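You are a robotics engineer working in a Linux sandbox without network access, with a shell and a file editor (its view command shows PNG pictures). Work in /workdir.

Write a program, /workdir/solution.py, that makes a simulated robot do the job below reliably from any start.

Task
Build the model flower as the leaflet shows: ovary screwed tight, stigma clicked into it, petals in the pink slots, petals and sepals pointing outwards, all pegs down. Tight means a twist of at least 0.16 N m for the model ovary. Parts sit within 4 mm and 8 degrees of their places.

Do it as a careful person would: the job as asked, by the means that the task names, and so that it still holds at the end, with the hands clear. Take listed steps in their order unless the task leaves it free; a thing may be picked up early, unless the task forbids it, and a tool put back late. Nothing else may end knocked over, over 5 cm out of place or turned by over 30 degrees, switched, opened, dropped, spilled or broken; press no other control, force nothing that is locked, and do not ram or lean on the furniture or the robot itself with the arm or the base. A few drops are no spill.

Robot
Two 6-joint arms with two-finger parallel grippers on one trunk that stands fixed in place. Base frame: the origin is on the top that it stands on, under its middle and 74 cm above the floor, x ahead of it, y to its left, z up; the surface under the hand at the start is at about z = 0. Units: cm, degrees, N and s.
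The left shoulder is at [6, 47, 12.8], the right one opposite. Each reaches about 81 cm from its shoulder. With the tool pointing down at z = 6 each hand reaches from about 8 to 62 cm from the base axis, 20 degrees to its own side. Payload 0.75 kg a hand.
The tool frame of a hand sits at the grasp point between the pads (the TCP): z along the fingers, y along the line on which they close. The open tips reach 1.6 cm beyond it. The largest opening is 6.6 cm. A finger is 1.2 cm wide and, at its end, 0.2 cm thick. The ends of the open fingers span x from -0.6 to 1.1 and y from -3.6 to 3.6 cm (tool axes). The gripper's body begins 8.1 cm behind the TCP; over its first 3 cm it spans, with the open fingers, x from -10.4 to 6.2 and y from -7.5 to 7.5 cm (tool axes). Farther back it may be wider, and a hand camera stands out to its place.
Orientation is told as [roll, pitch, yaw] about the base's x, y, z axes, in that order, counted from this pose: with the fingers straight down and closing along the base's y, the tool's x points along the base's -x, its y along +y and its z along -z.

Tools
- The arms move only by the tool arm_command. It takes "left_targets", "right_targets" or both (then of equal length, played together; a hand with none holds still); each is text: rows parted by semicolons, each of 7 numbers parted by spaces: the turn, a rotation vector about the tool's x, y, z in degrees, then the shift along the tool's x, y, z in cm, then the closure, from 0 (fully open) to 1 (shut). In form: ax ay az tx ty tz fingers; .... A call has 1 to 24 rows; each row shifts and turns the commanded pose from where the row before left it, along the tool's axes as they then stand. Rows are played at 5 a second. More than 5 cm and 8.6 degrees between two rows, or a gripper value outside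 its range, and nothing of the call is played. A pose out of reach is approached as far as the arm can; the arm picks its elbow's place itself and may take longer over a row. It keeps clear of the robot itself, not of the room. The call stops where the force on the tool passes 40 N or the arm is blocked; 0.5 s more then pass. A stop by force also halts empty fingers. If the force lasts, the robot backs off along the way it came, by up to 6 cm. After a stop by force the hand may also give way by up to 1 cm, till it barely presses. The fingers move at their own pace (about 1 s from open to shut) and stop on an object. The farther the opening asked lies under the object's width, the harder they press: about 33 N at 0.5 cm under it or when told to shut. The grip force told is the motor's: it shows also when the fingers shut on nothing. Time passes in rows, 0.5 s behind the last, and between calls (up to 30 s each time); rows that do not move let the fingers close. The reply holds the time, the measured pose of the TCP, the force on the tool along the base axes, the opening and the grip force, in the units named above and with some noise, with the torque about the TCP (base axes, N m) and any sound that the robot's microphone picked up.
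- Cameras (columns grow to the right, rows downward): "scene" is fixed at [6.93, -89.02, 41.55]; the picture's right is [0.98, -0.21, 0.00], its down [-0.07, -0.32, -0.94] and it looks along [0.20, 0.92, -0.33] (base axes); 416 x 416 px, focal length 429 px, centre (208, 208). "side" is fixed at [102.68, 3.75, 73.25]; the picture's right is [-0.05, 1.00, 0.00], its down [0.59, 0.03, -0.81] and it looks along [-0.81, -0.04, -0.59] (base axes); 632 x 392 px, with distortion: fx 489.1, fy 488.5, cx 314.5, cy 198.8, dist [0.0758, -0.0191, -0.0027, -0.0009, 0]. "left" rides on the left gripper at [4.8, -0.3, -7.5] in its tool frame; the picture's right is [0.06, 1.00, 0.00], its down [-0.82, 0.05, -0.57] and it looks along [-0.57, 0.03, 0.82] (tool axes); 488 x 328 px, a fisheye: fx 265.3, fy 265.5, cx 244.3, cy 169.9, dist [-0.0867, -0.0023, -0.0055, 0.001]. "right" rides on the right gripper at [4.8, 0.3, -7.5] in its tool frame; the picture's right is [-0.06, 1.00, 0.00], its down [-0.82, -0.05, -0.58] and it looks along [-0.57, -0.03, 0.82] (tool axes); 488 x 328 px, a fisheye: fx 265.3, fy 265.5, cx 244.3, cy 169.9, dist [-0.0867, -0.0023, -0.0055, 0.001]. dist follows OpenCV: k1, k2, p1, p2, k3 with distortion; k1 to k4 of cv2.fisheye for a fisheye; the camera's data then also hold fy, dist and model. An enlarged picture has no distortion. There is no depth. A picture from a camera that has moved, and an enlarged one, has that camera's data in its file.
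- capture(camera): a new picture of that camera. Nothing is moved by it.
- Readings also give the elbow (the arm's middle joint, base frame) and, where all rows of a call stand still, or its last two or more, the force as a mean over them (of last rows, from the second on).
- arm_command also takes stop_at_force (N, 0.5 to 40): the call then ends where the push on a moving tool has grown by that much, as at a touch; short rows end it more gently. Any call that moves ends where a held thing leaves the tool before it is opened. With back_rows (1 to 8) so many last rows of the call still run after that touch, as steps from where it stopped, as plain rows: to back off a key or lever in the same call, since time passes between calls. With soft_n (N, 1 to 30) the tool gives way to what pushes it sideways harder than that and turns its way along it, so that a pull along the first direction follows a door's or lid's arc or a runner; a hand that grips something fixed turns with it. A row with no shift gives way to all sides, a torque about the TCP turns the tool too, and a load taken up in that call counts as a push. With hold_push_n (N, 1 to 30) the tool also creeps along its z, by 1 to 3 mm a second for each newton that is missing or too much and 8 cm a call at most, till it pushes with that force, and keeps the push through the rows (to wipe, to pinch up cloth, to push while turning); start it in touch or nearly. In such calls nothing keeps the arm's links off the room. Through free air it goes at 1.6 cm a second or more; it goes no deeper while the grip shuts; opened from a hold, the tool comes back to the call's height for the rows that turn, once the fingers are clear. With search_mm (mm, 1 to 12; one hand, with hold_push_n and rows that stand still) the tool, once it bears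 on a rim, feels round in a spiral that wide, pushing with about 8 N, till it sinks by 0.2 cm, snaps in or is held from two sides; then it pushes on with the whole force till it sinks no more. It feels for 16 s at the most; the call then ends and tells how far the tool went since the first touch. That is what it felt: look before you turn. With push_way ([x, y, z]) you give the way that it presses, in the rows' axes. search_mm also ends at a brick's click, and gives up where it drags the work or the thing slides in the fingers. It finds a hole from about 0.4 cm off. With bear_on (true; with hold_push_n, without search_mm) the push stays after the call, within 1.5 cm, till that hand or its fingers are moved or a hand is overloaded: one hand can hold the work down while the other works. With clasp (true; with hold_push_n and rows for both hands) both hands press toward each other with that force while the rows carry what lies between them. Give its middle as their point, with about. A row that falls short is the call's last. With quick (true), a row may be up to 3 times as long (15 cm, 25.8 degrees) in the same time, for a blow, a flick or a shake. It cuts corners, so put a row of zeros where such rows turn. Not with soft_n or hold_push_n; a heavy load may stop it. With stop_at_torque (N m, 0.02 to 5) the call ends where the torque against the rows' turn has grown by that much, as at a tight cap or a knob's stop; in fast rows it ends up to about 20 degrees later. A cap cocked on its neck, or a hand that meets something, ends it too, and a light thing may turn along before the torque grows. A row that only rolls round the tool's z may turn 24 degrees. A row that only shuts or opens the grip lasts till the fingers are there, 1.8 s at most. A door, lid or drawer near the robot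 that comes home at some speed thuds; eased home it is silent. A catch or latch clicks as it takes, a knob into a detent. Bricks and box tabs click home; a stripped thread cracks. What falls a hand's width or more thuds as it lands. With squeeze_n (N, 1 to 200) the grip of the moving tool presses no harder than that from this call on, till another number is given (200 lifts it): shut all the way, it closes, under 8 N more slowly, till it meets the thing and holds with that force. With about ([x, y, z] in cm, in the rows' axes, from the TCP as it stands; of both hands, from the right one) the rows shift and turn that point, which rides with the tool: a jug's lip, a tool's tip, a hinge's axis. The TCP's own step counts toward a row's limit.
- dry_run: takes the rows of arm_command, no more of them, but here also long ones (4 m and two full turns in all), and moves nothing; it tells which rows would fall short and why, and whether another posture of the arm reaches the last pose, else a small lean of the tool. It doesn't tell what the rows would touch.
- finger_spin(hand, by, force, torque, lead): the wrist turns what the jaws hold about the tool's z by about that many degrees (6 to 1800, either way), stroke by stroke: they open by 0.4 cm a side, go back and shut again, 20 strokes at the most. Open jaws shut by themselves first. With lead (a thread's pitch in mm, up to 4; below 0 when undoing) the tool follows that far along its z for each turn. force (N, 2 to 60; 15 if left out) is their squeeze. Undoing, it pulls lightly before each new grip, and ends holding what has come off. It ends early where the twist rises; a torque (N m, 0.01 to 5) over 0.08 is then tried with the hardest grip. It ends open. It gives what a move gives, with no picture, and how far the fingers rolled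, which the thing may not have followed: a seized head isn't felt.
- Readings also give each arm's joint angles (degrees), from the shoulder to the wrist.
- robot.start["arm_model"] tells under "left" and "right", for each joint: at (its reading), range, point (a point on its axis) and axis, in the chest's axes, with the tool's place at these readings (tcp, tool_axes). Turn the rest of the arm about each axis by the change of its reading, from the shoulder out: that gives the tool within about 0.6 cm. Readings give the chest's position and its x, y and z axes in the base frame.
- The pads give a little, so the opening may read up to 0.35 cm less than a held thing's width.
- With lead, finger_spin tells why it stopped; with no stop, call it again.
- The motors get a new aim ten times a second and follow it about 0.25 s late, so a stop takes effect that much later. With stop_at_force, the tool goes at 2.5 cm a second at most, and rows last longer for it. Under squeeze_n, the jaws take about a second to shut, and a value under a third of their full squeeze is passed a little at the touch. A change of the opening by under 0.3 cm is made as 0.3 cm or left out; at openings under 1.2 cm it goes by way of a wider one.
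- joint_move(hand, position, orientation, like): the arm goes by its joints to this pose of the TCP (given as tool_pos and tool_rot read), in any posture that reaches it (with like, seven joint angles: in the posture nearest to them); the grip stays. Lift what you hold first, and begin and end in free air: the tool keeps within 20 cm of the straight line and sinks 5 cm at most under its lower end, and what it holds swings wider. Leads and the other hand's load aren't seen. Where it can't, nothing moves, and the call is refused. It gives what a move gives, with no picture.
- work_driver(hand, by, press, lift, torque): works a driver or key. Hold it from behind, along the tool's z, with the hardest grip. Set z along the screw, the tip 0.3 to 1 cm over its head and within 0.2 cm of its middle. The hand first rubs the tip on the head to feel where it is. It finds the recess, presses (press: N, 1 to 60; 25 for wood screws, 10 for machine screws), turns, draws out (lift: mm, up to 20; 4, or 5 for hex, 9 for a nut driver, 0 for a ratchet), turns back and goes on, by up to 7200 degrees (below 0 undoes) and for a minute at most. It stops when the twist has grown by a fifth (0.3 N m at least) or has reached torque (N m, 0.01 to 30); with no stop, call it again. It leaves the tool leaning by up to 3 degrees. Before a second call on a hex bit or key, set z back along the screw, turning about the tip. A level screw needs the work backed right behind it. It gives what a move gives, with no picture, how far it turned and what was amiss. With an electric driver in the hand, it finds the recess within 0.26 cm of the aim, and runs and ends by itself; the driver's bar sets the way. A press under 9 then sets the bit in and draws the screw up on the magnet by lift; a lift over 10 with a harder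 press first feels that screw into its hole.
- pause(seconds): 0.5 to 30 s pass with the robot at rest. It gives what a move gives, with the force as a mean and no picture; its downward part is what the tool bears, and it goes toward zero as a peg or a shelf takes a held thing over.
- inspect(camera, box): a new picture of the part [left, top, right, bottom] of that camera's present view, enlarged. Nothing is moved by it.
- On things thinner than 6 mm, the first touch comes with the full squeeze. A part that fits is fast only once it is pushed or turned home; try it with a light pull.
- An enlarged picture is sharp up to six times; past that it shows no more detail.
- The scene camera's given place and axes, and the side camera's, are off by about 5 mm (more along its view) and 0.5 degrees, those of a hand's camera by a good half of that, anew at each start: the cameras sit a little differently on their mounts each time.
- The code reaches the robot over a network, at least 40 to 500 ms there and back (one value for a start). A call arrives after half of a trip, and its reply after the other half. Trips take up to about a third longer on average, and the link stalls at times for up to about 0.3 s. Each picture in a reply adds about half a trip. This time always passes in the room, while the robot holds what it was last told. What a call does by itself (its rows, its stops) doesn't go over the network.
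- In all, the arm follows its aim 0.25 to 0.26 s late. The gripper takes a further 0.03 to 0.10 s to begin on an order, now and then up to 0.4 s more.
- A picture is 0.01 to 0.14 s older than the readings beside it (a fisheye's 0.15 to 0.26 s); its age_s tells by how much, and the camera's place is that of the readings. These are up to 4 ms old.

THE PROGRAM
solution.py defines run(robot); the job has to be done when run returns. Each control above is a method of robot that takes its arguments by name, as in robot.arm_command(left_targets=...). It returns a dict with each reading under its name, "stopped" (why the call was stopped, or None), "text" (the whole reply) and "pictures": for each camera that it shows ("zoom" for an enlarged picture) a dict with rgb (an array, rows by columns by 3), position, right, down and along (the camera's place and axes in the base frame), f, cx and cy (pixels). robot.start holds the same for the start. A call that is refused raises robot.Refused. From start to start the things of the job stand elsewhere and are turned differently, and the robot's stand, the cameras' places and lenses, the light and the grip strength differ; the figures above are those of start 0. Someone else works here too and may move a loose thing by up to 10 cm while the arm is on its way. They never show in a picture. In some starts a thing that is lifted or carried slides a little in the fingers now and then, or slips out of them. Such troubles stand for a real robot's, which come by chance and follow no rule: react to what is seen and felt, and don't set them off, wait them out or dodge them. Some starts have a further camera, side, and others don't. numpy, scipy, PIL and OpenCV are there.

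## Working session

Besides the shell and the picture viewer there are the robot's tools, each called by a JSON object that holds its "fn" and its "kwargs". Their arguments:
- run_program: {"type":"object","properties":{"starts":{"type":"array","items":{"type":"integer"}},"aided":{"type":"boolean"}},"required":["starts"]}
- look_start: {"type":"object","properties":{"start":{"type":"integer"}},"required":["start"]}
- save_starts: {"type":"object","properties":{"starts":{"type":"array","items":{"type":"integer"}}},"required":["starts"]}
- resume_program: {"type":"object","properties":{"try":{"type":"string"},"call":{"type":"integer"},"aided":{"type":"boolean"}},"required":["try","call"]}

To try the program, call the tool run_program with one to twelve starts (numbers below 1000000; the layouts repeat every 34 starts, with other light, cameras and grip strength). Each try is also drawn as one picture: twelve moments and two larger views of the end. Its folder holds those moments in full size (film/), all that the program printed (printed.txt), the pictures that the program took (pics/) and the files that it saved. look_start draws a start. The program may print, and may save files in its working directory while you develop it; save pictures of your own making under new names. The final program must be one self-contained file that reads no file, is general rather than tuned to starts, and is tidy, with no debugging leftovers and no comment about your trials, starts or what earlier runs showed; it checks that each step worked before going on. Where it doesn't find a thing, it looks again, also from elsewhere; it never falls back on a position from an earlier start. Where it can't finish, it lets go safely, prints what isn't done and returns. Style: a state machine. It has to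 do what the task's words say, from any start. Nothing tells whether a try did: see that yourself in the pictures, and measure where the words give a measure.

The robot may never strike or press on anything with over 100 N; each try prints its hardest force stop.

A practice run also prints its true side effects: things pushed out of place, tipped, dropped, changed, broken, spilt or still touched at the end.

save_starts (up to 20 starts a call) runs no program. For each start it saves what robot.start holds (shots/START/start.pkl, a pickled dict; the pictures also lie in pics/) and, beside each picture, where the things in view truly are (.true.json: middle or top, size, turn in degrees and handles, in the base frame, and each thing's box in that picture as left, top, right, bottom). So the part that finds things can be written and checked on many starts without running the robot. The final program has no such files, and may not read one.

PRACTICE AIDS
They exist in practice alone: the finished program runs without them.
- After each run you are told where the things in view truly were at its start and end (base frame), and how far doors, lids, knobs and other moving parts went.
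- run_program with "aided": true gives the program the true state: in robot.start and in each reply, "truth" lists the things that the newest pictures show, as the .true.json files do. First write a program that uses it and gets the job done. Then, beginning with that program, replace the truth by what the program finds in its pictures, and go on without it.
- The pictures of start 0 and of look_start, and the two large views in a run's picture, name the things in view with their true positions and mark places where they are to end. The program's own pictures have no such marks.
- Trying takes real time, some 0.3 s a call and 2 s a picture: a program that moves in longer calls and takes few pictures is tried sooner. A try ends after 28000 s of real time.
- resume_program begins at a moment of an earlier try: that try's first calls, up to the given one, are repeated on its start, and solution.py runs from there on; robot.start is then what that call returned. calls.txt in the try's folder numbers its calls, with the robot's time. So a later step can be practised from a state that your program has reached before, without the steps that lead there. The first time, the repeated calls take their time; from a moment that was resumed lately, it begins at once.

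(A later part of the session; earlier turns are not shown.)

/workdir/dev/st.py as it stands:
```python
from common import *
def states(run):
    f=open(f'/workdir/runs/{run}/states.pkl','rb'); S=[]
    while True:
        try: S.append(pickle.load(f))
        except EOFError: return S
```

{"fn": "run_program", "kwargs": {"starts": [3400,3435,3474,3509,3544,3581,3616,3651,3686,3722,3757,3794]}}

```text
start 3400: the program ran to its end; ended at 937 s after 578 calls; force stops 0; side effects: none; picture: runs/045_start3400/film.png
truly, at the start (base frame, cm): flower model stand middle [39.6, -4.7, 6.3], turned -78.0 degrees; model petal middle [23.1, 39.8, 1.4], turned 166.0 degrees; model sepal middle [26.1, -21.5, 2.0], turned -90.0 degrees; model stamen middle [41.5, -21.5, 4.8], turned -90.0 degrees; model petal middle [26.9, 26.7, 2.8], turned -85.0 degrees; model sepal middle [26.1, -26.5, 2.0], turned -90.0 degrees; model stamen middle [41.5, -26.5, 4.8], turned -90.0 degrees; model petal middle [27.6, 18.1, 2.8], turned -85.0 degrees; model sepal middle [23.1, -31.8, 1.9], turned -87.0 degrees; model stamen middle [41.5, -31.5, 4.8], turned -90.0 degrees; model petal middle [35.6, 39.2, 1.4], turned 146.0 degrees; model sepal middle [26.1, -36.5, 2.0], turned -90.0 degrees; model stamen middle [41.5, -36.5, 4.8], turned -90.0 degrees; model petal middle [37.8, 27.7, 2.8], turned -85.0 degrees; model sepal middle [26.1, -41.5, 2.0], turned -90.0 degrees; model stamen middle [41.5, -41.5, 4.8], turned -90.0 degrees
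truly, at the end (base frame, cm): flower model stand middle [39.6, -4.7, 6.3], turned -79.0 degrees; model petal middle [44.0, -12.5, 12.2], turned -151.0 degrees; model sepal middle [45.2, 1.4, 11.4], turned -42.0 degrees; model stamen middle [42.6, -6.0, 14.2], turned -158.0 degrees; model petal middle [48.4, -2.9, 12.2], turned -79.0 degrees; model sepal middle [35.5, 2.5, 11.4], turned 29.0 degrees; model stamen middle [39.2, -7.9, 14.2], turned -127.0 degrees; model petal middle [31.5, -1.0, 12.2], turned 65.0 degrees; model sepal middle [31.5, -6.3, 11.4], turned 101.0 degrees; model stamen middle [41.9, -2.2, 14.2], turned -43.0 degrees; model petal middle [33.6, -11.3, 12.2], turned 137.0 degrees; model sepal middle [47.2, -8.1, 11.4], turned -115.0 degrees; model stamen middle [38.0, -1.8, 14.2], turned -135.0 degrees; model petal middle [40.6, 4.2, 12.2], turned -7.0 degrees; model sepal middle [38.7, -12.9, 11.4], turned 173.0 degrees; model stamen middle [36.4, -5.3, 14.2], turned 86.0 degrees
the flower is built

start 3435: the program ran to its end; ended at 755 s after 520 calls; force stops 0; side effects: none; picture: runs/045_start3435/film.png
truly, at the start (base frame, cm): flower model stand middle [34.4, 0.9, 6.3], turned -15.0 degrees; model petal middle [26.2, 39.5, 1.4], turned -174.0 degrees; model sepal middle [30.8, -19.5, 2.0], turned -179.0 degrees; model stamen middle [41.5, -21.5, 4.8], turned -90.0 degrees; model petal middle [27.1, 29.5, 2.8], turned -91.0 degrees; model sepal middle [42.2, -47.6, 1.5], turned -5.0 degrees; model stamen middle [41.5, -26.5, 4.8], turned -90.0 degrees; model petal middle [26.9, 20.9, 2.8], turned -91.0 degrees; model sepal middle [8.2, -30.2, 0.9], turned 92.0 degrees; model stamen middle [41.5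, -31.5, 4.8], turned -90.0 degrees; model petal middle [38.4, 37.8, 2.8], turned -91.0 degrees; model sepal middle [15.9, -36.9, 0.9], turned 102.0 degrees; model stamen middle [41.5, -36.5, 4.8], turned -90.0 degrees; model petal middle [38.1, 29.2, 2.8], turned -91.0 degrees; model sepal middle [22.0, -44.8, 1.9], turned -136.0 degrees; model stamen middle [41.5, -41.5, 4.8], turned -90.0 degrees
truly, at the end (base frame, cm): flower model stand middle [34.4, 0.9, 6.3], turned -17.0 degrees; model petal middle [37.3, -7.6, 12.2], turned -161.0 degrees; model sepal middle [26.1, 0.7, 11.4], turned 91.0 degrees; model stamen middle [37.0, 2.9, 14.2], turned 158.0 degrees; model petal middle [43.3, 1.0, 12.2], turned -89.0 degrees; model sepal middle [41.0, 5.9, 11.4], turned -53.0 degrees; model stamen middle [33.3, 4.0, 14.2], turned 168.0 degrees; model petal middle [37.0, 9.4, 12.2], turned -17.0 degrees; model sepal middle [41.2, -3.9, 11.4], turned -125.0 degrees; model stamen middle [37.1, -1.0, 14.2], turned 84.0 degrees; model petal middle [27.1, 6.0, 12.2], turned 55.0 degrees; model sepal middle [32.0, -7.1, 11.4], turned 163.0 degrees; model stamen middle [31.1, 0.8, 14.2], turned 150.0 degrees; model petal middle [27.3, -4.6, 12.2], turned 127.0 degrees; model sepal middle [31.6, 8.7, 11.4], turned 19.0 degrees; model stamen middle [33.4, -2.3, 14.2], turned -62.0 degrees
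the flower is built

start 3474: the program ran to its end; ended at 789 s after 547 calls; force stops 0; side effects: none; picture: runs/045_start3474/film.png
truly, at the start (base frame, cm): flower model stand middle [27.7, -2.2, 6.3], turned 85.0 degrees; model petal middle [25.6, 41.5, 1.4], turned -125.0 degrees; model sepal middle [23.8, -16.5, 1.5], turned 164.0 degrees; model stamen middle [43.6, -19.6, 4.8], turned -86.0 degrees; model petal middle [26.9, 28.8, 2.8], turned -94.0 degrees; model sepal middle [28.6, -25.7, 2.0], turned -86.0 degrees; model stamen middle [44.0, -24.6, 4.8], turned -86.0 degrees; model petal middle [26.4, 20.2, 2.8], turned -94.0 degrees; model sepal middle [14.2, -34.9, 0.9], turned 69.0 degrees; model stamen middle [44.3, -29.6, 4.8], turned -86.0 degrees; model petal middle [38.4, 36.7, 2.8], turned -94.0 degrees; model sepal middle [10.4, -28.1, 0.9], turned 102.0 degrees; model stamen middle [44.7, -34.6, 4.8], turned -86.0 degrees; model petal middle [37.9, 28.1, 2.8], turned -94.0 degrees; model sepal middle [36.7, -47.9, 1.2], turned 105.0 degrees; model stamen middle [45.0, -39.6, 4.8], turned -86.0 degrees
truly, at the end (base frame, cm): flower model stand middle [27.7, -2.1, 6.3], turned 84.0 degrees; model petal middle [24.1, -10.3, 12.2], turned 156.0 degrees; model sepal middle [21.5, 3.4, 11.4], turned 48.0 degrees; model stamen middle [30.9, -2.5, 14.2], turned -123.0 degrees; model petal middle [34.3, -8.1, 12.2], turned -132.0 degrees; model sepal middle [20.5, -6.3, 11.4], turned 120.0 degrees; model stamen middle [29.0, 0.9, 14.2], turned -140.0 degrees; model petal middle [25.7, 6.6, 12.2], turned 12.0 degrees; model sepal middle [29.4, -10.2, 11.4], turned -168.0 degrees; model stamen middle [28.4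, -5.3, 14.2], turned 107.0 degrees; model petal middle [35.4, 2.4, 12.2], turned -60.0 degrees; model sepal middle [35.9, -2.9, 11.4], turned -96.0 degrees; model stamen middle [24.8, -3.8, 14.2], turned -87.0 degrees; model petal middle [18.8, -1.2, 12.2], turned 84.0 degrees; model sepal middle [31.0, 5.4, 11.4], turned -24.0 degrees; model stamen middle [25.2, 0.1, 14.2], turned 66.0 degrees
the flower is built

start 3509: the program ran to its end; ended at 666 s after 471 calls; force stops 0; side effects: none; picture: runs/045_start3509/film.png
truly, at the start (base frame, cm): flower model stand middle [27.5, -2.7, 6.3], turned 64.0 degrees; model petal middle [25.0, 32.5, 2.8], turned -70.0 degrees; model sepal middle [26.1, -21.5, 2.0], turned -90.0 degrees; model stamen middle [41.5, -21.5, 4.8], turned -90.0 degrees; model petal middle [27.9, 24.4, 2.8], turned -70.0 degrees; model sepal middle [26.1, -26.5, 2.0], turned -90.0 degrees; model stamen middle [41.5, -26.5, 4.8], turned -90.0 degrees; model petal middle [30.8, 16.3, 2.8], turned -70.0 degrees; model sepal middle [16.4, -28.5, 0.9], turned 7.0 degrees; model stamen middle [41.5, -31.5, 4.8], turned -90.0 degrees; model petal middle [35.4, 36.2, 2.8], turned -70.0 degrees; model sepal middle [21.1, -37.7, 1.8], turned -45.0 degrees; model stamen middle [41.5, -36.5, 4.8], turned -90.0 degrees; model petal middle [38.3, 28.1, 2.8], turned -70.0 degrees; model sepal middle [33.4, -43.4, 1.9], turned -27.0 degrees; model stamen middle [41.5, -41.5, 4.8], turned -90.0 degrees
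truly, at the end (base frame, cm): flower model stand middle [27.5, -2.7, 6.3], turned 64.0 degrees; model petal middle [36.3, -1.1, 12.2], turned -80.0 degrees; model sepal middle [23.6, 4.6, 11.4], turned 28.0 degrees; model stamen middle [30.5, -4.1, 14.2], turned 36.0 degrees; model petal middle [19.5, 1.2, 12.2], turned 64.0 degrees; model sepal middle [35.0, -6.3, 11.4], turned -116.0 degrees; model stamen middle [24.3, -3.3, 14.2], turned -34.0 degrees; model petal middle [21.4, -9.2, 12.2], turned 136.0 degrees; model sepal middle [33.3, 3.3, 11.4], turned -44.0 degrees; model stamen middle [29.8, -0.3, 14.2], turned -148.0 degrees; model petal middle [31.8, -10.6, 12.2], turned -152.0 degrees; model sepal middle [26.4, -10.9, 11.4], turned 172.0 degrees; model stamen middle [26.0, 0.2, 14.2], turned 148.0 degrees; model petal middle [28.8, 6.1, 12.2], turned -8.0 degrees; model sepal middle [19.4, -4.2, 11.4], turned 100.0 degrees; model stamen middle [27.1, -5.9, 14.2], turned -36.0 degrees
the flower is built

start 3544: the program ran to its end; ended at 798 s after 491 calls; force stops 0; side effects: none; picture: runs/045_start3544/film.png
truly, at the start (base frame, cm): flower model stand middle [33.8, -2.3, 6.3], turned -22.0 degrees; model petal middle [23.0, 41.7, 1.4], turned -55.0 degrees; model sepal middle [29.0, -20.9, 2.0], turned -93.0 degrees; model stamen middle [44.4, -21.7, 4.8], turned -93.0 degrees; model petal middle [27.2, 29.3, 2.8], turned -92.0 degrees; model sepal middle [28.7, -25.9, 2.0], turned -93.0 degrees; model stamen middle [44.1, -26.7, 4.8], turned -93.0 degrees; model petal middle [26.8, 20.7, 2.8], turned -92.0 degrees; model sepal middle [11.3, -29.8, 0.9], turned -47.0 degrees; model stamen middle [43.8,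 -31.7, 4.8], turned -93.0 degrees; model petal middle [38.5, 37.4, 2.8], turned -92.0 degrees; model sepal middle [28.2, -35.9, 2.0], turned -93.0 degrees; model stamen middle [43.6, -36.7, 4.8], turned -93.0 degrees; model petal middle [38.2, 28.8, 2.8], turned -92.0 degrees; model sepal middle [27.9, -40.9, 2.0], turned -93.0 degrees; model stamen middle [43.3, -41.7, 4.8], turned -93.0 degrees
truly, at the end (base frame, cm): flower model stand middle [33.8, -2.3, 6.3], turned -22.0 degrees; model petal middle [27.0, 3.4, 12.2], turned 50.0 degrees; model sepal middle [25.6, -1.7, 11.4], turned 86.0 degrees; model stamen middle [30.6, -2.1, 14.2], turned 66.0 degrees; model petal middle [36.0, -11.0, 12.2], turned -166.0 degrees; model sepal middle [40.9, 2.1, 11.4], turned -58.0 degrees; model stamen middle [32.6, -5.4, 14.2], turned 155.0 degrees; model petal middle [26.2, -7.0, 12.2], turned 122.0 degrees; model sepal middle [31.9, 5.7, 11.4], turned 14.0 degrees; model stamen middle [33.1, 0.9, 14.2], turned 85.0 degrees; model petal middle [37.2, 5.9, 12.2], turned -22.0 degrees; model sepal middle [40.2, -7.7, 11.4], turned -130.0 degrees; model stamen middle [36.6, -0.6, 14.2], turned 178.0 degrees; model petal middle [42.7, -3.0, 12.2], turned -94.0 degrees; model sepal middle [30.7, -10.0, 11.4], turned 158.0 degrees; model stamen middle [36.4, -4.5, 14.2], turned -134.0 degrees
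the flower is built

start 3581: the program ran to its end; ended at 932 s after 563 calls; force stops 0; side effects: none; picture: runs/045_start3581/film.png
truly, at the start (base frame, cm): flower model stand middle [29.1, 2.2, 6.3], turned 9.0 degrees; model petal middle [24.5, 42.5, 2.8], turned -99.0 degrees; model sepal middle [21.1, -16.5, 2.0], turned -90.0 degrees; model stamen middle [36.5, -16.5, 4.8], turned -90.0 degrees; model petal middle [23.1, 34.1, 2.8], turned -99.0 degrees; model sepal middle [21.1, -21.5, 2.0], turned -90.0 degrees; model stamen middle [36.5, -21.5, 4.8], turned -90.0 degrees; model petal middle [21.7, 25.6, 2.8], turned -99.0 degrees; model sepal middle [8.2, -26.1, 0.9], turned -154.0 degrees; model stamen middle [36.5, -26.5, 4.8], turned -90.0 degrees; model petal middle [35.3, 40.8, 2.8], turned -99.0 degrees; model sepal middle [21.1, -31.5, 2.0], turned -90.0 degrees; model stamen middle [36.5, -31.5, 4.8], turned -90.0 degrees; model petal middle [33.9, 32.3, 2.8], turned -99.0 degrees; model sepal middle [21.1, -36.5, 2.0], turned -90.0 degrees; model stamen middle [36.5, -36.5, 4.8], turned -90.0 degrees
truly, at the end (base frame, cm): flower model stand middle [29.1, 2.2, 6.3], turned 9.0 degrees; model petal middle [37.0, 6.3, 12.2], turned -63.0 degrees; model sepal middle [23.2, 8.0, 11.4], turned 45.0 degrees; model stamen middle [26.7, 4.5, 14.2], turned 75.0 degrees; model petal middle [27.7, 11.0, 12.2], turned 9.0 degrees; model sepal middle [37.3, 0.9, 11.4], turned -99.0 degrees; model stamen middle [29.6, -1.1, 14.2], turned 98.0 degrees; model petal middle [20.2, 3.5, 12.2], turned 81.0 degrees; model sepal middle [32.8, 9.6, 11.4], turned -27.0 degrees; model stamen middle [26.1, 0.7, 14.2], turned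 57.0 degrees; model petal middle [25.1, -5.8, 12.2], turned 153.0 degrees; model sepal middle [21.7, -1.6, 11.4], turned 117.0 degrees; model stamen middle [30.5, 5.1, 14.2], turned -164.0 degrees; model petal middle [35.4, -4.1, 12.2], turned -135.0 degrees; model sepal middle [30.4, -6.0, 11.4], turned -171.0 degrees; model stamen middle [32.3, 1.7, 14.2], turned 94.0 degrees
interrupted: Stopped('stopped in row 7 (right hand): the held thing left the tool; the commanded pose is now the measured one')
lost a stigma
not done: 1 stigma not fitted, stigma not clicked in

start 3616: the program ran to its end; ended at 734 s after 531 calls; force stops 0; side effects: none; picture: runs/045_start3616/film.png
truly, at the start (base frame, cm): flower model stand middle [28.0, -0.7, 6.3], turned -24.0 degrees; model petal middle [25.8, 34.4, 2.8], turned -84.0 degrees; model sepal middle [26.8, -21.2, 2.0], turned -92.0 degrees; model stamen middle [42.2, -21.8, 4.8], turned -92.0 degrees; model petal middle [26.7, 25.8, 2.8], turned -84.0 degrees; model sepal middle [26.6, -26.2, 2.0], turned -92.0 degrees; model stamen middle [42.0, -26.8, 4.8], turned -92.0 degrees; model petal middle [27.6, 17.3, 2.8], turned -84.0 degrees; model sepal middle [15.3, -29.8, 0.9], turned -151.0 degrees; model stamen middle [41.8, -31.8, 4.8], turned -92.0 degrees; model petal middle [36.8, 41.9, 0.5], turned 83.0 degrees; model sepal middle [26.3, -36.2, 2.0], turned -92.0 degrees; model stamen middle [41.7, -36.8, 4.8], turned -92.0 degrees; model petal middle [37.6, 27.0, 2.8], turned -84.0 degrees; model sepal middle [26.1, -41.2, 2.0], turned -92.0 degrees; model stamen middle [41.5, -41.8, 4.8], turned -92.0 degrees
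truly, at the end (base frame, cm): flower model stand middle [28.0, -0.7, 6.3], turned -24.0 degrees; model petal middle [21.4, 5.3, 12.2], turned 48.0 degrees; model sepal middle [35.2, 3.5, 11.4], turned -60.0 degrees; model stamen middle [30.5, -2.9, 14.2], turned -1.0 degrees; model petal middle [20.3, -5.2, 12.2], turned 120.0 degrees; model sepal middle [24.7, -8.3, 11.4], turned 156.0 degrees; model stamen middle [24.8, -0.4, 14.2], turned 83.0 degrees; model petal middle [31.7, 7.5, 12.2], turned -24.0 degrees; model sepal middle [26.3, 7.4, 11.4], turned 12.0 degrees; model stamen middle [30.9, 1.0, 14.2], turned -18.0 degrees; model petal middle [36.9, -1.6, 12.2], turned -96.0 degrees; model sepal middle [19.8, 0.1, 11.4], turned 84.0 degrees; model stamen middle [27.4, 2.5, 14.2], turned 99.0 degrees; model petal middle [29.9, -9.4, 12.2], turned -168.0 degrees; model sepal middle [34.2, -6.2, 11.4], turned -132.0 degrees; model stamen middle [26.7, -3.7, 14.2], turned 155.0 degrees
the flower is built

start 3651: the program ran to its end; ended at 854 s after 505 calls; force stops 0; side effects: none; picture: runs/045_start3651/film.png
truly, at the start (base frame, cm): flower model stand middle [28.1, 1.9, 6.3], turned -150.0 degrees; model petal middle [22.2, 45.8, 1.4], turned -150.0 degrees; model sepal middle [21.1, -16.5, 2.0], turned -90.0 degrees; model stamen middle [36.5, -16.5, 4.8], turned -90.0 degrees; model petal middle [24.2, 32.7, 2.8], turned -90.0 degrees; model sepal middle [21.1, -21.5, 2.0], turned -90.0 degrees; model stamen middle [36.5, -21.5, 4.8], turned -90.0 degrees; model petal middle [24.2, 24.1, 2.8], turned -90.0 degrees; model sepal middle [4.4, -21.6, 0.9], turned 0.0 degrees; model stamen middle [36.5, -26.5, 4.8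], turned -90.0 degrees; model petal middle [35.2, 41.3, 2.8], turned -90.0 degrees; model sepal middle [21.1, -31.5, 2.0], turned -90.0 degrees; model stamen middle [36.5, -31.5, 4.8], turned -90.0 degrees; model petal middle [35.2, 32.7, 2.8], turned -90.0 degrees; model sepal middle [21.1, -36.5, 2.0], turned -90.0 degrees; model stamen middle [36.5, -36.5, 4.8], turned -90.0 degrees
truly, at the end (base frame, cm): flower model stand middle [28.1, 1.9, 6.3], turned -150.0 degrees; model petal middle [29.0, 10.8, 12.2], turned -6.0 degrees; model sepal middle [35.7, -1.4, 11.4], turned -114.0 degrees; model stamen middle [30.3, 4.4, 14.2], turned -102.0 degrees; model petal middle [19.9, 5.6, 12.2], turned 66.0 degrees; model sepal middle [24.0, 9.1, 11.4], turned 30.0 degrees; model stamen middle [27.7, -1.4, 14.2], turned -166.0 degrees; model petal middle [36.8, 3.8, 12.2], turned -78.0 degrees; model sepal middle [33.6, 8.1, 11.4], turned -42.0 degrees; model stamen middle [31.1, 0.6, 14.2], turned 5.0 degrees; model petal middle [22.1, -4.7, 12.2], turned 138.0 degrees; model sepal middle [20.0, 0.2, 11.4], turned 102.0 degrees; model stamen middle [24.9, 1.3, 14.2], turned 72.0 degrees; model petal middle [32.6, -5.8, 12.2], turned -150.0 degrees; model sepal middle [27.2, -6.3, 11.4], turned 174.0 degrees; model stamen middle [26.5, 4.8, 14.2], turned 104.0 degrees
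the flower is built

start 3686: the program ran to its end; ended at 760 s after 552 calls; force stops 0; side effects: none; picture: runs/045_start3686/film.png
truly, at the start (base frame, cm): flower model stand middle [34.6, 0.1, 6.3], turned -104.0 degrees; model petal middle [28.1, 45.6, 2.8], turned -90.0 degrees; model sepal middle [26.1, -16.5, 2.0], turned -90.0 degrees; model stamen middle [41.5, -16.5, 4.8], turned -90.0 degrees; model petal middle [28.1, 37.0, 2.8], turned -90.0 degrees; model sepal middle [26.1, -21.5, 2.0], turned -90.0 degrees; model stamen middle [41.5, -21.5, 4.8], turned -90.0 degrees; model petal middle [27.4, 25.0, 1.4], turned 59.0 degrees; model sepal middle [15.2, -23.8, 0.9], turned -1.0 degrees; model stamen middle [41.5, -26.5, 4.8], turned -90.0 degrees; model petal middle [39.1, 45.6, 2.8], turned -90.0 degrees; model sepal middle [12.1, -32.9, 0.9], turned 105.0 degrees; model stamen middle [41.5, -31.5, 4.8], turned -90.0 degrees; model petal middle [43.5, 37.2, 1.4], turned 79.0 degrees; model sepal middle [31.0, -38.6, 2.0], turned -24.0 degrees; model stamen middle [41.5, -36.5, 4.8], turned -90.0 degrees
truly, at the end (base frame, cm): flower model stand middle [34.6, 0.1, 6.3], turned -104.0 degrees; model petal middle [26.4, -3.4, 12.2], turned 112.0 degrees; model sepal middle [40.0, -6.2, 11.4], turned -140.0 degrees; model stamen middle [36.8, -2.5, 14.2], turned -169.0 degrees; model petal middle [39.4, 7.6, 12.2], turned -32.0 degrees; model sepal middle [26.6, 2.0, 11.4], turned 76.0 degrees; model stamen middle [32.9, -2.8, 14.2], turned -32.0 degrees; model petal middle [35.3, -8.8, 12.2], turned -176.0 degrees; model sepal middle [42.3, 3.2, 11.4], turned -68.0 degrees; model stamen middle [34.4, 3.3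, 14.2], turned 20.0 degrees; model petal middle [43.3, -2.1, 12.2], turned -104.0 degrees; model sepal middle [34.0, 8.3, 11.4], turned 4.0 degrees; model stamen middle [37.7, 1.3, 14.2], turned 36.0 degrees; model petal middle [28.9, 6.9, 12.2], turned 40.0 degrees; model sepal middle [30.3, -7.0, 11.4], turned 148.0 degrees; model stamen middle [31.4, 0.9, 14.2], turned 152.0 degrees
the flower is built

start 3722: the program ran to its end; ended at 837 s after 579 calls; force stops 0; side effects: none; picture: runs/045_start3722/film.png
truly, at the start (base frame, cm): flower model stand middle [28.2, 6.7, 6.3], turned 126.0 degrees; model petal middle [23.6, 42.9, 2.8], turned -88.0 degrees; model sepal middle [17.7, -13.8, 1.9], turned -96.0 degrees; model stamen middle [36.5, -16.5, 4.8], turned -90.0 degrees; model petal middle [23.8, 34.3, 2.8], turned -88.0 degrees; model sepal middle [21.1, -21.5, 2.0], turned -90.0 degrees; model stamen middle [36.5, -21.5, 4.8], turned -90.0 degrees; model petal middle [24.1, 25.7, 2.8], turned -88.0 degrees; model sepal middle [10.0, -22.6, 0.9], turned -58.0 degrees; model stamen middle [36.5, -26.5, 4.8], turned -90.0 degrees; model petal middle [34.6, 43.2, 2.8], turned -88.0 degrees; model sepal middle [21.1, -31.5, 2.0], turned -90.0 degrees; model stamen middle [36.5, -31.5, 4.8], turned -90.0 degrees; model petal middle [34.8, 34.6, 2.8], turned -88.0 degrees; model sepal middle [21.1, -36.5, 2.0], turned -90.0 degrees; model stamen middle [36.5, -36.5, 4.8], turned -90.0 degrees
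truly, at the end (base frame, cm): flower model stand middle [28.2, 6.7, 6.3], turned 126.0 degrees; model petal middle [37.1, 6.7, 12.2], turned -90.0 degrees; model sepal middle [34.9, 11.6, 11.4], turned -54.0 degrees; model stamen middle [30.9, 4.7, 14.2], turned 56.0 degrees; model petal middle [20.9, 11.9, 12.2], turned 54.0 degrees; model sepal middle [34.9, 1.8, 11.4], turned -126.0 degrees; model stamen middle [24.9, 6.7, 14.2], turned 116.0 degrees; model petal middle [30.9, 15.2, 12.2], turned -18.0 degrees; model sepal middle [25.7, -1.2, 11.4], turned 162.0 degrees; model stamen middle [27.2, 3.5, 14.2], turned -167.0 degrees; model petal middle [21.0, 1.4, 12.2], turned 126.0 degrees; model sepal middle [19.9, 6.7, 11.4], turned 90.0 degrees; model stamen middle [30.8, 8.6, 14.2], turned -112.0 degrees; model petal middle [31.0, -1.8, 12.2], turned -162.0 degrees; model sepal middle [25.6, 14.5, 11.4], turned 18.0 degrees; model stamen middle [27.2, 9.8, 14.2], turned 137.0 degrees
the flower is built

start 3757: the program ran to its end; ended at 755 s after 533 calls; force stops 0; side effects: none; picture: runs/045_start3757/film.png
truly, at the start (base frame, cm): flower model stand middle [32.2, 0.7, 6.3], turned 49.0 degrees; model petal middle [22.8, 40.6, 1.4], turned -132.0 degrees; model sepal middle [26.1, -21.5, 2.0], turned -90.0 degrees; model stamen middle [41.5, -21.5, 4.8], turned -90.0 degrees; model petal middle [28.3, 28.9, 2.8], turned -86.0 degrees; model sepal middle [26.1, -26.5, 2.0], turned -90.0 degrees; model stamen middle [41.5, -26.5, 4.8], turned -90.0 degrees; model petal middle [28.9, 20.3, 2.8], turned -86.0 degrees; model sepal middle [11.7, -29.6, 0.9], turned 160.0 degrees; model stamen middle [41.5, -31.5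, 4.8], turned -90.0 degrees; model petal middle [38.6, 38.3, 2.8], turned -86.0 degrees; model sepal middle [26.1, -36.5, 2.0], turned -90.0 degrees; model stamen middle [41.5, -36.5, 4.8], turned -90.0 degrees; model petal middle [39.3, 29.7, 2.8], turned -86.0 degrees; model sepal middle [26.1, -41.5, 2.0], turned -90.0 degrees; model stamen middle [41.5, -41.5, 4.8], turned -90.0 degrees
truly, at the end (base frame, cm): flower model stand middle [32.2, 0.7, 6.3], turned 49.0 degrees; model petal middle [24.5, -3.8, 12.2], turned 121.0 degrees; model sepal middle [39.3, 5.0, 11.4], turned -59.0 degrees; model stamen middle [34.7, -1.4, 14.2], turned -71.0 degrees; model petal middle [35.8, 8.9, 12.2], turned -23.0 degrees; model sepal middle [30.4, 8.8, 11.4], turned 13.0 degrees; model stamen middle [28.9, 1.0, 14.2], turned 147.0 degrees; model petal middle [41.1, -0.1, 12.2], turned -95.0 degrees; model sepal middle [29.0, -6.9, 11.4], turned 157.0 degrees; model stamen middle [30.9, -2.3, 14.2], turned 142.0 degrees; model petal middle [34.2, -8.0, 12.2], turned -167.0 degrees; model sepal middle [38.5, -4.7, 11.4], turned -131.0 degrees; model stamen middle [31.5, 3.9, 14.2], turned -15.0 degrees; model petal middle [25.5, 6.6, 12.2], turned 49.0 degrees; model sepal middle [24.0, 1.5, 11.4], turned 85.0 degrees; model stamen middle [35.1, 2.4, 14.2], turned 60.0 degrees
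the flower is built

start 3794: the program ran to its end; ended at 758 s after 529 calls; force stops 0; side effects: none; picture: runs/045_start3794/film.png
truly, at the start (base frame, cm): flower model stand middle [34.5, -1.0, 6.3], turned -27.0 degrees; model petal middle [21.2, 39.8, 1.4], turned -102.0 degrees; model sepal middle [35.5, -18.4, 2.0], turned -140.0 degrees; model stamen middle [42.4, -21.1, 4.8], turned -90.0 degrees; model petal middle [28.4, 29.9, 2.8], turned -81.0 degrees; model sepal middle [27.0, -26.0, 2.0], turned -90.0 degrees; model stamen middle [42.4, -26.1, 4.8], turned -90.0 degrees; model petal middle [29.7, 21.4, 2.8], turned -81.0 degrees; model sepal middle [8.5, -29.0, 0.9], turned 93.0 degrees; model stamen middle [42.3, -31.1, 4.8], turned -90.0 degrees; model petal middle [38.0, 40.1, 2.8], turned -81.0 degrees; model sepal middle [26.9, -36.0, 2.0], turned -90.0 degrees; model stamen middle [42.3, -36.1, 4.8], turned -90.0 degrees; model petal middle [39.3, 31.6, 2.8], turned -81.0 degrees; model sepal middle [26.9, -41.0, 2.0], turned -90.0 degrees; model stamen middle [42.3, -41.1, 4.8], turned -90.0 degrees
truly, at the end (base frame, cm): flower model stand middle [34.5, -0.9, 6.3], turned -28.0 degrees; model petal middle [38.6, 7.0, 12.2], turned -28.0 degrees; model sepal middle [41.9, 2.8, 11.4], turned -64.0 degrees; model stamen middle [31.2, -0.3, 14.2], turned 109.0 degrees; model petal middle [26.4, -4.8, 12.2], turned 116.0 degrees; model sepal middle [30.6, -8.2, 11.4], turned 152.0 degrees; model stamen middle [32.9, -3.8, 14.2], turned 61.0 degrees; model petal middle [28.2, 5.5, 12.2], turned 44.0 degrees; model sepal middle [33.3, 7.3, 11.4], turned 8.0 degrees; model stamen middle [37.4, 0.6,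 14.2], turned 55.0 degrees; model petal middle [43.2, -2.5, 12.2], turned -100.0 degrees; model sepal middle [26.3, 0.6, 11.4], turned 80.0 degrees; model stamen middle [36.8, -3.3, 14.2], turned 133.0 degrees; model petal middle [35.7, -9.7, 12.2], turned -172.0 degrees; model sepal middle [40.2, -6.8, 11.4], turned -136.0 degrees; model stamen middle [34.0, 2.4, 14.2], turned 39.0 degrees
the flower is built
```

```bash
cd /workdir; cp solution.py /tmp/final_045.py; ls runs/045_start3581 runs/045_start3581/film; ls runs/045_start3581/pics | wc -l; grep -n -i -E 'left the tool|thud' runs/045_start3581/calls.txt | cut -c1-250; sed -n '335,400p' runs/045_start3581/calls.txt | cut -c1-150
```

```text
runs/045_start3581:
calls.txt
film
film.png
pics
printed.txt
solution.py

runs/045_start3581/film:
00_0s.png
01_28s.png
02_68s.png
03_114s.png
04_170s.png
05_218s.png
06_310s.png
07_382s.png
08_525s.png
09_659s.png
10_860s.png
11_932s.png
320
335 559.9 s arm_command
336 560.1 s inspect
337 563.3 s arm_command
338 563.6 s inspect
339 564.8 s joint_move
340 566.8 s arm_command
341 567.1 s inspect
342 568.4 s arm_command
343 570.5 s arm_command
344 571.7 s arm_command
345 573.1 s arm_command
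346 574.2 s arm_command
347 576.2 s arm_command
348 576.5 s inspect
349 579.7 s arm_command
350 582.1 s arm_command
351 582.4 s inspect
352 583.8 s arm_command
353 585.6 s arm_command
354 587.3 s arm_command
355 588.7 s arm_command
356 590.7 s arm_command
357 591.0 s inspect
358 593.8 s arm_command
359 595.8 s arm_command
360 596.8 s joint_move
361 597.7 s arm_command
362 599.9 s arm_command
363 601.7 s arm_command
364 601.9 s capture
365 604.2 s arm_command
366 604.5 s capture
367 607.2 s arm_command
368 607.5 s capture
369 609.8 s arm_command
370 610.1 s capture
371 612.8 s arm_command
372 613.1 s capture
373 621.5 s arm_command
374 621.7 s capture
375 623.9 s arm_command
376 624.1 s capture
377 626.9 s arm_command
378 627.1 s capture
379 629.3 s arm_command
380 629.5 s capture
381 632.2 s arm_command
382 632.5 s capture
383 639.6 s arm_command
384 640.0 s capture
385 642.1 s arm_command
386 642.3 s capture
387 645.1 s arm_command
388 645.3 s capture
389 647.7 s arm_command
390 648.0 s capture
391 650.7 s arm_command
392 651.1 s capture
393 659.2 s arm_command
394 659.5 s capture
395 661.6 s arm_command
396 661.9 s capture
397 664.6 s arm_command
398 664.9 s capture
399 667.2 s arm_command
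400 667.5 s capture
```

View /workdir/runs/045_start3581/film.png

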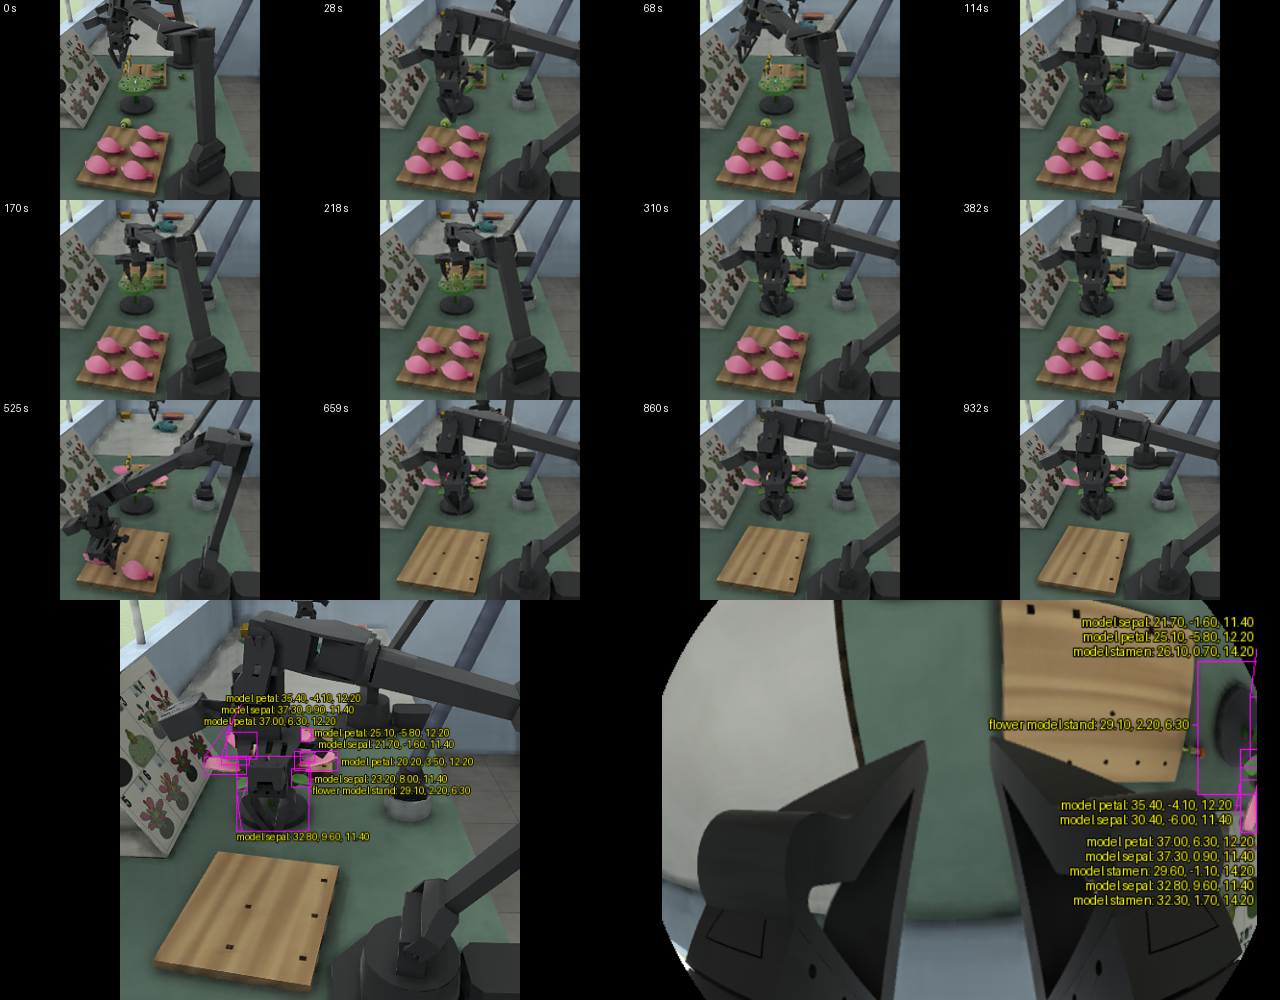

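```bash
cd /workdir && ls runs/045_start3581/pics | grep png | sed -n '86,112p' | tr '\n' ' '; cat dev/t41.py; cat dev/resume.py | head -50; sed -n 1,60p dev/off.py
```

```text
368_zoom.png 370_zoom.png 377_zoom.png 379_zoom.png 382_zoom.png 389_zoom.png 392_zoom.png 399_zoom.png 406_right.png 408_right.png 410_right.png 412_right.png 414_right.png 417_right.png 419_right.png 421_right.png 423_right.png 425_right.png 427_right.png 429_right.png 431_right.png 433_right.png 435_right.png 438_right.png 440_right.png 442_right.png 444_right.png import sys; sys.path.insert(0,'/workdir/dev')
from st import *
run=sys.argv[1]; want=[int(a) for a in sys.argv[2].split(',')]; box=[float(a) for a in sys.argv[3].split(',')] if len(sys.argv)>3 else [0,0,1,1]
st,L=calls(run); k=0; ims=[]
for n,kw,o in L:
    if n in('capture','inspect'):
        k+=1
        if k in want:
            im=list(o['pictures'].values())[0]['rgb']; H,W=im.shape[:2]; im=im[int(box[1]*H):int(box[3]*H),int(box[0]*W):int(box[2]*W)]
            im=cv2.resize(im,None,fx=440/im.shape[0],fy=440/im.shape[0],interpolation=cv2.INTER_CUBIC); ims.append(np.clip(im*1.4,0,255).astype(np.uint8))
cv2.imwrite('/tmp/m.jpg',np.hstack(ims)[...,::-1])
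"""resume.py RUN [index|name:k] -> writes dev/_resume.py and prints the call to resume from"""
import sys,pickle,base64
f=open(f'/workdir/runs/{sys.argv[1]}/states.pkl','rb'); S=[]
while True:
    try: S.append(pickle.load(f))
    except EOFError: break
if len(sys.argv)<3: print([(n,d['n']) for n,d in S]); sys.exit()
n,d=[s for s in S if s[0]==sys.argv[2] and (len(sys.argv)<4 or s[1]['n']==int(sys.argv[3]))][-1]
open('/workdir/dev/_resume.py','w').write('RESUME=%r\n'%base64.b64encode(pickle.dumps((sys.argv[4] if len(sys.argv)>4 else n,d))).decode()); print(n,'call',d['n'])
"""offline job: off.job(run, state-call) and views of given pictures with the arm at that reading"""
import sys; sys.path.insert(0,'/workdir/dev')
from st import *
import st as _st
_src=open('/workdir/dev/hook.py').read(); exec(_src[_src.index('REGAIN ='):_src.index('def STOP')])
exec(_src[_src.index('EXPOSE = {}'):_src.index('class Rec')])
_cache={}
def load(run):
    if run not in _cache: _cache[run]=(states(run),*calls(run))
    return _cache[run]
def job_at(run,n,name=None):
    S,st,L=load(run); name,d=[s for s in S if s[1]['n']<=n and (name is None or s[0]==name)][-1]
    return _load(Still(st),d)
def view_at(job,run,pic):
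    S,st,L=load(run); k=0; last=None
    for i,(n,kw,o) in enumerate(L):
        if n in('capture','inspect'):
            k+=1
            if k==pic:
                for a in job.arms: a.note(last)
                a=job.arms[HANDS.index(kw['camera'])]; job.arm=a; p=list(o['pictures'].values())[0]
                return a.view(p if n=='inspect' else straightened(p))
        elif isinstance(o,dict) and 'left_tool_pos' in o: last=o
def call_of(run,pic):
    S,st,L=load(run); return [i+1 for i,c in enumerate(L) if c[0] in('capture','inspect')][pic-1]
load_job=_load
class Tape:
    class Refused(Exception): pass
    def __init__(s,st,L,n): s.start=st; s.L=L; s.n=n; s.pic=sum(c[0] in('capture','inspect') for c in L[:n])
    def __getattr__(s,name):
        def call(**kw):
            c=s.L[s.n]
            if c[0]!=name: raise EOFError
            s.n+=1; s.pic+=name in('capture','inspect'); return c[2]
        return call
def taped(run,n,name=None):
    S,st,L=load(run); name,d=[s for s in S if s[1]['n']<=n and (name is None or s[0]==name)][-1]
    j=_load(Tape(st,L,d['n']),d)
    for a in j.arms: a.reply=next(c[2] for c in L[:d['n']][::-1] if isinstance(c[2],dict) and 'left_tool_pos' in c[2] and c[0] not in('capture','inspect'))
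    return j
def gname(g): return f"{azimuth(g.tool[:3,1])-90:.0f}/{-math.degrees(math.atan2(np.cross(g.tool[:3,1],EZ)@g.tool[:3,2],-g.tool[2,2])):.0f}"
```

```bash
cd /workdir && cat src/g_plan.py
```

```text
# ---------------------------------------------------------------- planning

NEVER, TOPPLE, RELAY = 1e3, 15.0, 4.0  # costs
STANDOFF = shift([0, 0, -5.0])
# Rolls of the hand round a part that lies loose, and their costs; the part rolls into line as the fingers shut.
ROLLS = [(shift(PAD) @ turn([angle, 0, 0]) @ shift(-PAD), (angle != 0) + (angle / 10) ** 2)
         for angle in (0, 8, -8, 16, -16, 24, -24)]
HAND_CORNERS = np.array([box_rings(x0, x1, -y, y, z0, z1) for x0, x1, y, z0, z1 in HAND_BOXES]).reshape(-1, 3)


class Move:
    """A pose of a hand's tool, the grasp that goes with it, and what it costs."""

    def __init__(self, cost=NEVER, arm=None, grasp=None, tool=None):
        self.cost, self.arm, self.grasp, self.tool = cost, arm, grasp, tool

    def plus(self, cost):
        return Move(self.cost + cost, self.arm, self.grasp, self.tool)


def by_cost(option):
    return option.cost


def strain(arm, T):
    """Cost of holding the tool at a pose, by its slant and by the arm's posture."""
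    if T[2, 2] > -0.42 or abs(T[2, 1]) > 0.8 or (HAND_CORNERS @ T[2, :3]).min() + T[2, 3] < 0.9:
        return NEVER
    q = arm.solve(T)
    if q is None:
        return NEVER
    excess = np.array([angle_between(T[:3, 2], -EZ), 46 - arm.bend(q), q[2] - 148, abs(q[3]) - 50, 32 - q[4],
                       abs(q[5]) - 150])
    return ((np.maximum(excess, 0) / (55, 11, 10, 50, 14, 30)) ** 2).sum()


def tightness(room, least=0.1):
    """Cost of working with this much room."""
    return NEVER if room < least else 3 * (max(0, 0.7 - room) / 0.6) ** 2 + 6 * (room < 0.1)


def moves_at(kind, T, holds, slanted=False):
    """The moves that take these holds on a part at this pose, the easiest first and obstacles aside.

    With slanted, a part that lies may also be taken from a little to its side.
    """
    spins = kind.spins if slanted or abs(T[2, 2]) > 0.9 else kind.spins[::12]
    rolls = ROLLS if slanted and T[2, 2] < 0.97 and not kind.is_round else ROLLS[:1]
    moves = [Move(hold.cost + cost, hold.arm, hold.grasp, T @ spin @ hold.grasp.tool @ roll)
             for hold in holds for spin in spins for roll, cost in rolls]
    moves = [move.plus(strain(move.arm, move.tool) + slanted * 2 * move.tool[2, 1] ** 2) for move in moves]
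    return sorted((move for move in moves if move.cost < NEVER), key=by_cost)


def cheapest(moves, hindrance):
    """The best of some sorted moves; their hindrance is slow to reckon and is left out where it can't matter."""
    best = Move()
    for move in moves[:30]:
        if move.cost >= best.cost - 0.1:
            break
        best = min(best, move.plus(hindrance(move)), key=by_cost)
    return best


def plan_reach(room, moves):
    """The best of some moves that take a part from the table or lay it there."""
    def hindrance(move):
        tool, grasp = move.tool, move.grasp
        if move.arm.solve(tool @ STANDOFF) is None or move.arm.solve(shift(3 * EZ) @ tool) is None:
            return NEVER
        stages = (tool, grasp.width + 2 * SLACK), (shift(1.5 * EZ) @ tool, grasp.width), (tool @ STANDOFF, grasp.wide)
        hand = np.vstack([apply(T, FINE_HAND.at(opening)) for T, opening in stages])
        from_base = np.linalg.norm((hand - move.arm.chain.shoulder)[:, :2], axis=1)
        intrusion = np.minimum(12.4 - from_base, 10.3 - hand[:, 2]).max()  # the arm keeps well clear of its own base
        return tightness(room.for_hand(*stages), -0.3) + 10 * max(0, intrusion)

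    return cheapest(moves, hindrance)


def off_table(tool, opening):
    """This pose of the tool, raised as far as it takes to keep the fingertips from pressing on the table."""
    return shift(max(0, 0.1 - apply(tool, FINE_HAND.at(opening))[:, 2].min()) * EZ) @ tool


def blindness(kind, move, stand):
    """Cost of aiming with little of the disc in view, past the fingers and the part that they hold."""
    grasp, mount = move.grasp, move.arm.mount
    body = np.vstack([apply(inv(grasp.tool), kind.cloud), FINE_HAND.at(grasp.width)])
    marks = apply(inv(shift(2 * EZ) @ move.tool @ mount) @ stand, MARKS.vertices[::3])
    clear = cKDTree(unit(apply(inv(mount), body)), balanced_tree=False).query(unit(marks))[0] > 0.06
    share = np.mean(clear & (np.abs(marks[:, :2]).max(1) < 0.7 * marks[:, 2]))
    return NEVER if share < 0.04 else max(0, 0.15 / share - 0.7)


def plan_seat(room, kind, seat, arm, grasp, slack=0.0):
    """The best move that puts a part into a seat with this hand and grasp.

    slack widens the limits for a part that is in hand, where it never sits quite as planned.
    """
    place, camera = room.scene.stand @ seat, grasp.tool @ arm.mount
    sight = apply(inv(camera), kind.foot)
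    if angle_between(grasp.tool[:3, 2], -EZ) > 62 * (1 + slack) or abs(sight[1]) > 0.62 * (1 + slack) * sight[2]:
        return Move()
    end_on = max(0, 16 - angle_between(camera[:3, 3] - kind.foot, EZ)) / 6

    def hindrance(move):
        way = [arm.chain.forward(arm.lifted(arm.solve(move.tool), rise)) for rise in (0, 1.4, 2.8)]
        ray = np.linspace(place[:3, 3], apply(way[-1], arm.mount[:3, 3]), 24)[2:]
        stages = (move.tool, grasp.width + RELEASE), *((tool, grasp.width) for tool in way)
        return (1.5 * (room.parts(ray).min() < 0.45) + blindness(kind, move, room.scene.stand)
                + tightness(room.for_hand(*stages), 0.1 - slack))

    return cheapest(moves_at(kind, place, [Move(end_on ** 2, arm, grasp)]), hindrance)


def plan_stroke(arms, centre):
    """An arm and its joint angles, 3 degrees apart, along a long clockwise turn round a point, with the least lean."""
    for lean, arm in itertools.product((0, 10, 16, 22, 28, 34), arms):
        runs = [[]]
        for yaw in range(720, 0, -3):
            q = arm.solve(pose(rot_z(yaw) @ rot_y(-lean) @ FINGERS_DOWN, centre) @ shift(-PAD[2] * EZ))
            if q is None or runs[-1] and np.abs(q - runs[-1][-1]).max() > 20:
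                runs.append([])
            if q is not None:
                runs[-1].append(q)
        path = max(runs, key=len)[1:-1]
        if len(path) > 28:
            return arm, path
    raise Stopped("out of reach")


def lying(kind, R, place=(0, 0, 0)):
    """The pose of a part that lies on the table at this place, turned in this way."""
    cloud = kind.cloud @ R.T
    return kind.tidy(pose(R, place - cloud.mean(0) * [1, 1, 0] - cloud[:, 2].min() * EZ))


def on_bare_table(kind, T, grasp):
    """Cost of a grasp on a part that lies at this pose with nothing near it."""
    costs = [NEVER]
    for tool in (T @ spin @ grasp.tool for spin in kind.spins[::12]):
        if tool[2, 2] < -0.55 and abs(tool[2, 1]) < 0.5:
            heights = apply(tool, FINE_HAND.at(grasp.width + 2 * SLACK))[:, 2] + GRAZE
            costs.append((angle_between(tool[:3, 2], -EZ) / 55) ** 2 + tightness((heights - FINE_HAND.pads).min()))
    return min(costs)


def free_places(room, radius):
    """Free places on the table, well apart from each other; roomy ones and those between the arms come first."""
    places = grid(np.arange(8, 47, 2.0), np.arange(-32, 33, 2.0), [0.0]).reshape(-1, 3)
    ring = np.array([r * heading(angle) + 3 * EZ for r in (radius / 2, radius) for angle in range(0, 360, 30)])
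    places = places[room.around((places[:, None] + ring).reshape(-1, 3), 3).reshape(len(places), -1).min(1) > 2.4]
    chosen = []
    for place in places[np.argsort(0.3 * np.abs(places[:, 1]) - room.around(places + 11 * EZ, 9))]:
        if all(np.linalg.norm(place - other) > 6.5 for other in chosen):
            chosen.append(place)
    return chosen[:10]


class Plan:
    """Which part to take by which move, and where to: into a seat, or to a spot on the table."""

    def __init__(self, cost=NEVER, part=None, pick=None, seat=None, spot=None):
        self.cost, self.part, self.pick, self.seat, self.spot = cost, part, pick, seat, spot
        self.place = None  # the part's pose in its seat, with the turn that suits the hand
        self.approaches = self.misses = 0


class Planner:
    """Chooses the next thing to do with the loose parts of one kind."""

    def __init__(self, scene, kind):
        self.scene, self.kind, self.room = scene, kind, Room(scene)
        self.seats, self.known = scene.free_seats(kind), {}
        self.holds = [Move(grasp.cost, arm, grasp) for arm in scene.arms for grasp in kind.grasps]

    def seat_costs(self, hold):
        key = hold.arm, hold.grasp
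            self.known[key] = [plan_seat(self.room, self.kind, seat, *key).cost for seat in self.seats]

    def picks(self, part):
        """The ways to take a part, the best first."""
        room = Room(self.scene, part)
        lifts = np.vstack([apply(shift(rise * EZ) @ part.pose, self.kind.coarse) for rise in (1, 2, 3.5)])
        burden = 3 * (room.parts(lifts).min() < 0.25)
        found = [plan_reach(room, moves_at(self.kind, part.pose, [hold.plus(burden + part.bad_luck(hold))], True))
                 for hold in self.holds]
        return sorted((move for move in found if move.cost < NEVER), key=by_cost)

    def choose(self):
        """Pairs the parts with the seats. Hard seats and parts on or near the stand come first, as the flower grows."""
        picks = {part: self.picks(part) for part in self.scene.loose if part.kind is self.kind}
        picks = {part: options for part, options in picks.items() if options and part.centre[2] > DISC_LEVEL} or picks
        plans = [[min((Plan(pick.cost + self.seat_costs(pick)[k], part, pick, seat) for pick in options),
                      key=by_cost, default=Plan()) for k, seat in enumerate(self.seats)]
                 for part, options in picks.items()]
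        costs = np.array([[plan.cost for plan in row] for row in plans])
        pairs = [plans[i][k] for i, k in zip(*linear_sum_assignment(np.minimum(costs, 9 + costs / NEVER)))]
        easy = [plan for plan in pairs if plan.cost < 7]
        if easy:
            return max(easy, key=lambda plan: plan.cost - 1.3 * plan.pick.cost
                       + max(0, 24 - np.linalg.norm((plan.part.centre - self.scene.stand[:3, 3])[:2])))
        prospects = self.prospects()
        best = min(pairs + [self.relay(part, options[:16], prospects) for part, options in picks.items()], key=by_cost)
        if best.cost > TOPPLE:
            best = min(best, *(self.topple(part, options[:8]) for part, options in picks.items()), key=by_cost)
        return best if best.cost < NEVER else None

    def prospects(self):
        """For each rest of a part, the holds that can take it from there, at the cost of all that then remains."""
        kind, holds = self.kind, self.holds
        rests = [lying(kind, R) for R in Looks.turns(kind.rests[:5], [0])]
        ease = np.array([[on_bare_table(kind, T, hold.grasp) for hold in holds] for T in rests])
        remaining = seating = np.array([min(self.seat_costs(hold)) for hold in holds])
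        for _ in range(3):
            from_rest = (ease + remaining + [hold.cost for hold in holds]).min(1, keepdims=True)
            remaining = np.minimum(seating, RELAY + (ease + from_rest).min(0))
        return [sorted((hold.plus(later) for hold, now, later in zip(holds, row, remaining) if now + later < NEVER),
                       key=by_cost)[:14] for row in ease]

    def relay(self, part, picks, prospects):
        """The best way to lay a part down so that it is nearer to being fitted."""
        kind, room = self.kind, Room(self.scene, part)
        places, options = free_places(room, kind.shape.radius), []
        for up, onward in zip(kind.rests, prospects):
            rest, onward = lying(kind, Looks.turns([up], [0])[0]), [hold.plus(part.bad_luck(hold)) for hold in onward]
            holds = [pick for pick in picks if on_bare_table(kind, rest, pick.grasp) < NEVER]
            for R in Looks.turns([up], [0] if kind.is_round and abs(up[2]) > 0.9 else range(0, 360, 30)):
                for spot in (lying(kind, R, place) for place in places):
                    lay = moves_at(kind, spot, holds[:6])
                    take = moves_at(kind, spot, onward) if lay else []
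                    if take:
                        options.append((lay[0].cost + take[0].cost, spot, lay, take))
        best = Plan()
        for least, spot, lay, take in sorted(options, key=lambda option: option[0])[:60]:
            if RELAY + least >= best.cost - 0.3:
                break
            move = plan_reach(room, lay)
            if move.cost < NEVER:
                pick = next(pick for pick in picks if (pick.arm, pick.grasp) == (move.arm, move.grasp))
                cost = RELAY + move.cost + plan_reach(room, take).cost
                best = min(best, Plan(cost, part, pick, spot=spot), key=by_cost)
        return best

    def topple(self, part, picks):
        """The best way to stand a part on the table so tilted that it falls toward its handiest rest when let go."""
        kind, room = self.kind, Room(self.scene, part)
        places, rests = free_places(room, kind.shape.radius + 2)[:4], Looks.turns(kind.rests[:1], range(0, 360, 45))
        options = []
        for pick, lean, rest in itertools.product(picks, (62, 54, 44, 34), rests):
            fingers = rest @ pick.grasp.tool[:3, 2]
            tilt = max(0, angle_between(fingers, -EZ) - lean)
            for place in places:
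                spot = lying(kind, rot(tilt * unit(np.cross(fingers, -EZ))) @ rest, place + 0.3 * EZ)
                options += [(move.plus(TOPPLE + tilt / 10), pick, spot) for move in moves_at(kind, spot, [pick])[:1]]
        options = sorted(options, key=lambda option: option[0].cost)[:60]
        return min((Plan(plan_reach(room, [move]).cost, part, pick, spot=spot) for move, pick, spot in options),
                   key=by_cost, default=Plan())
```

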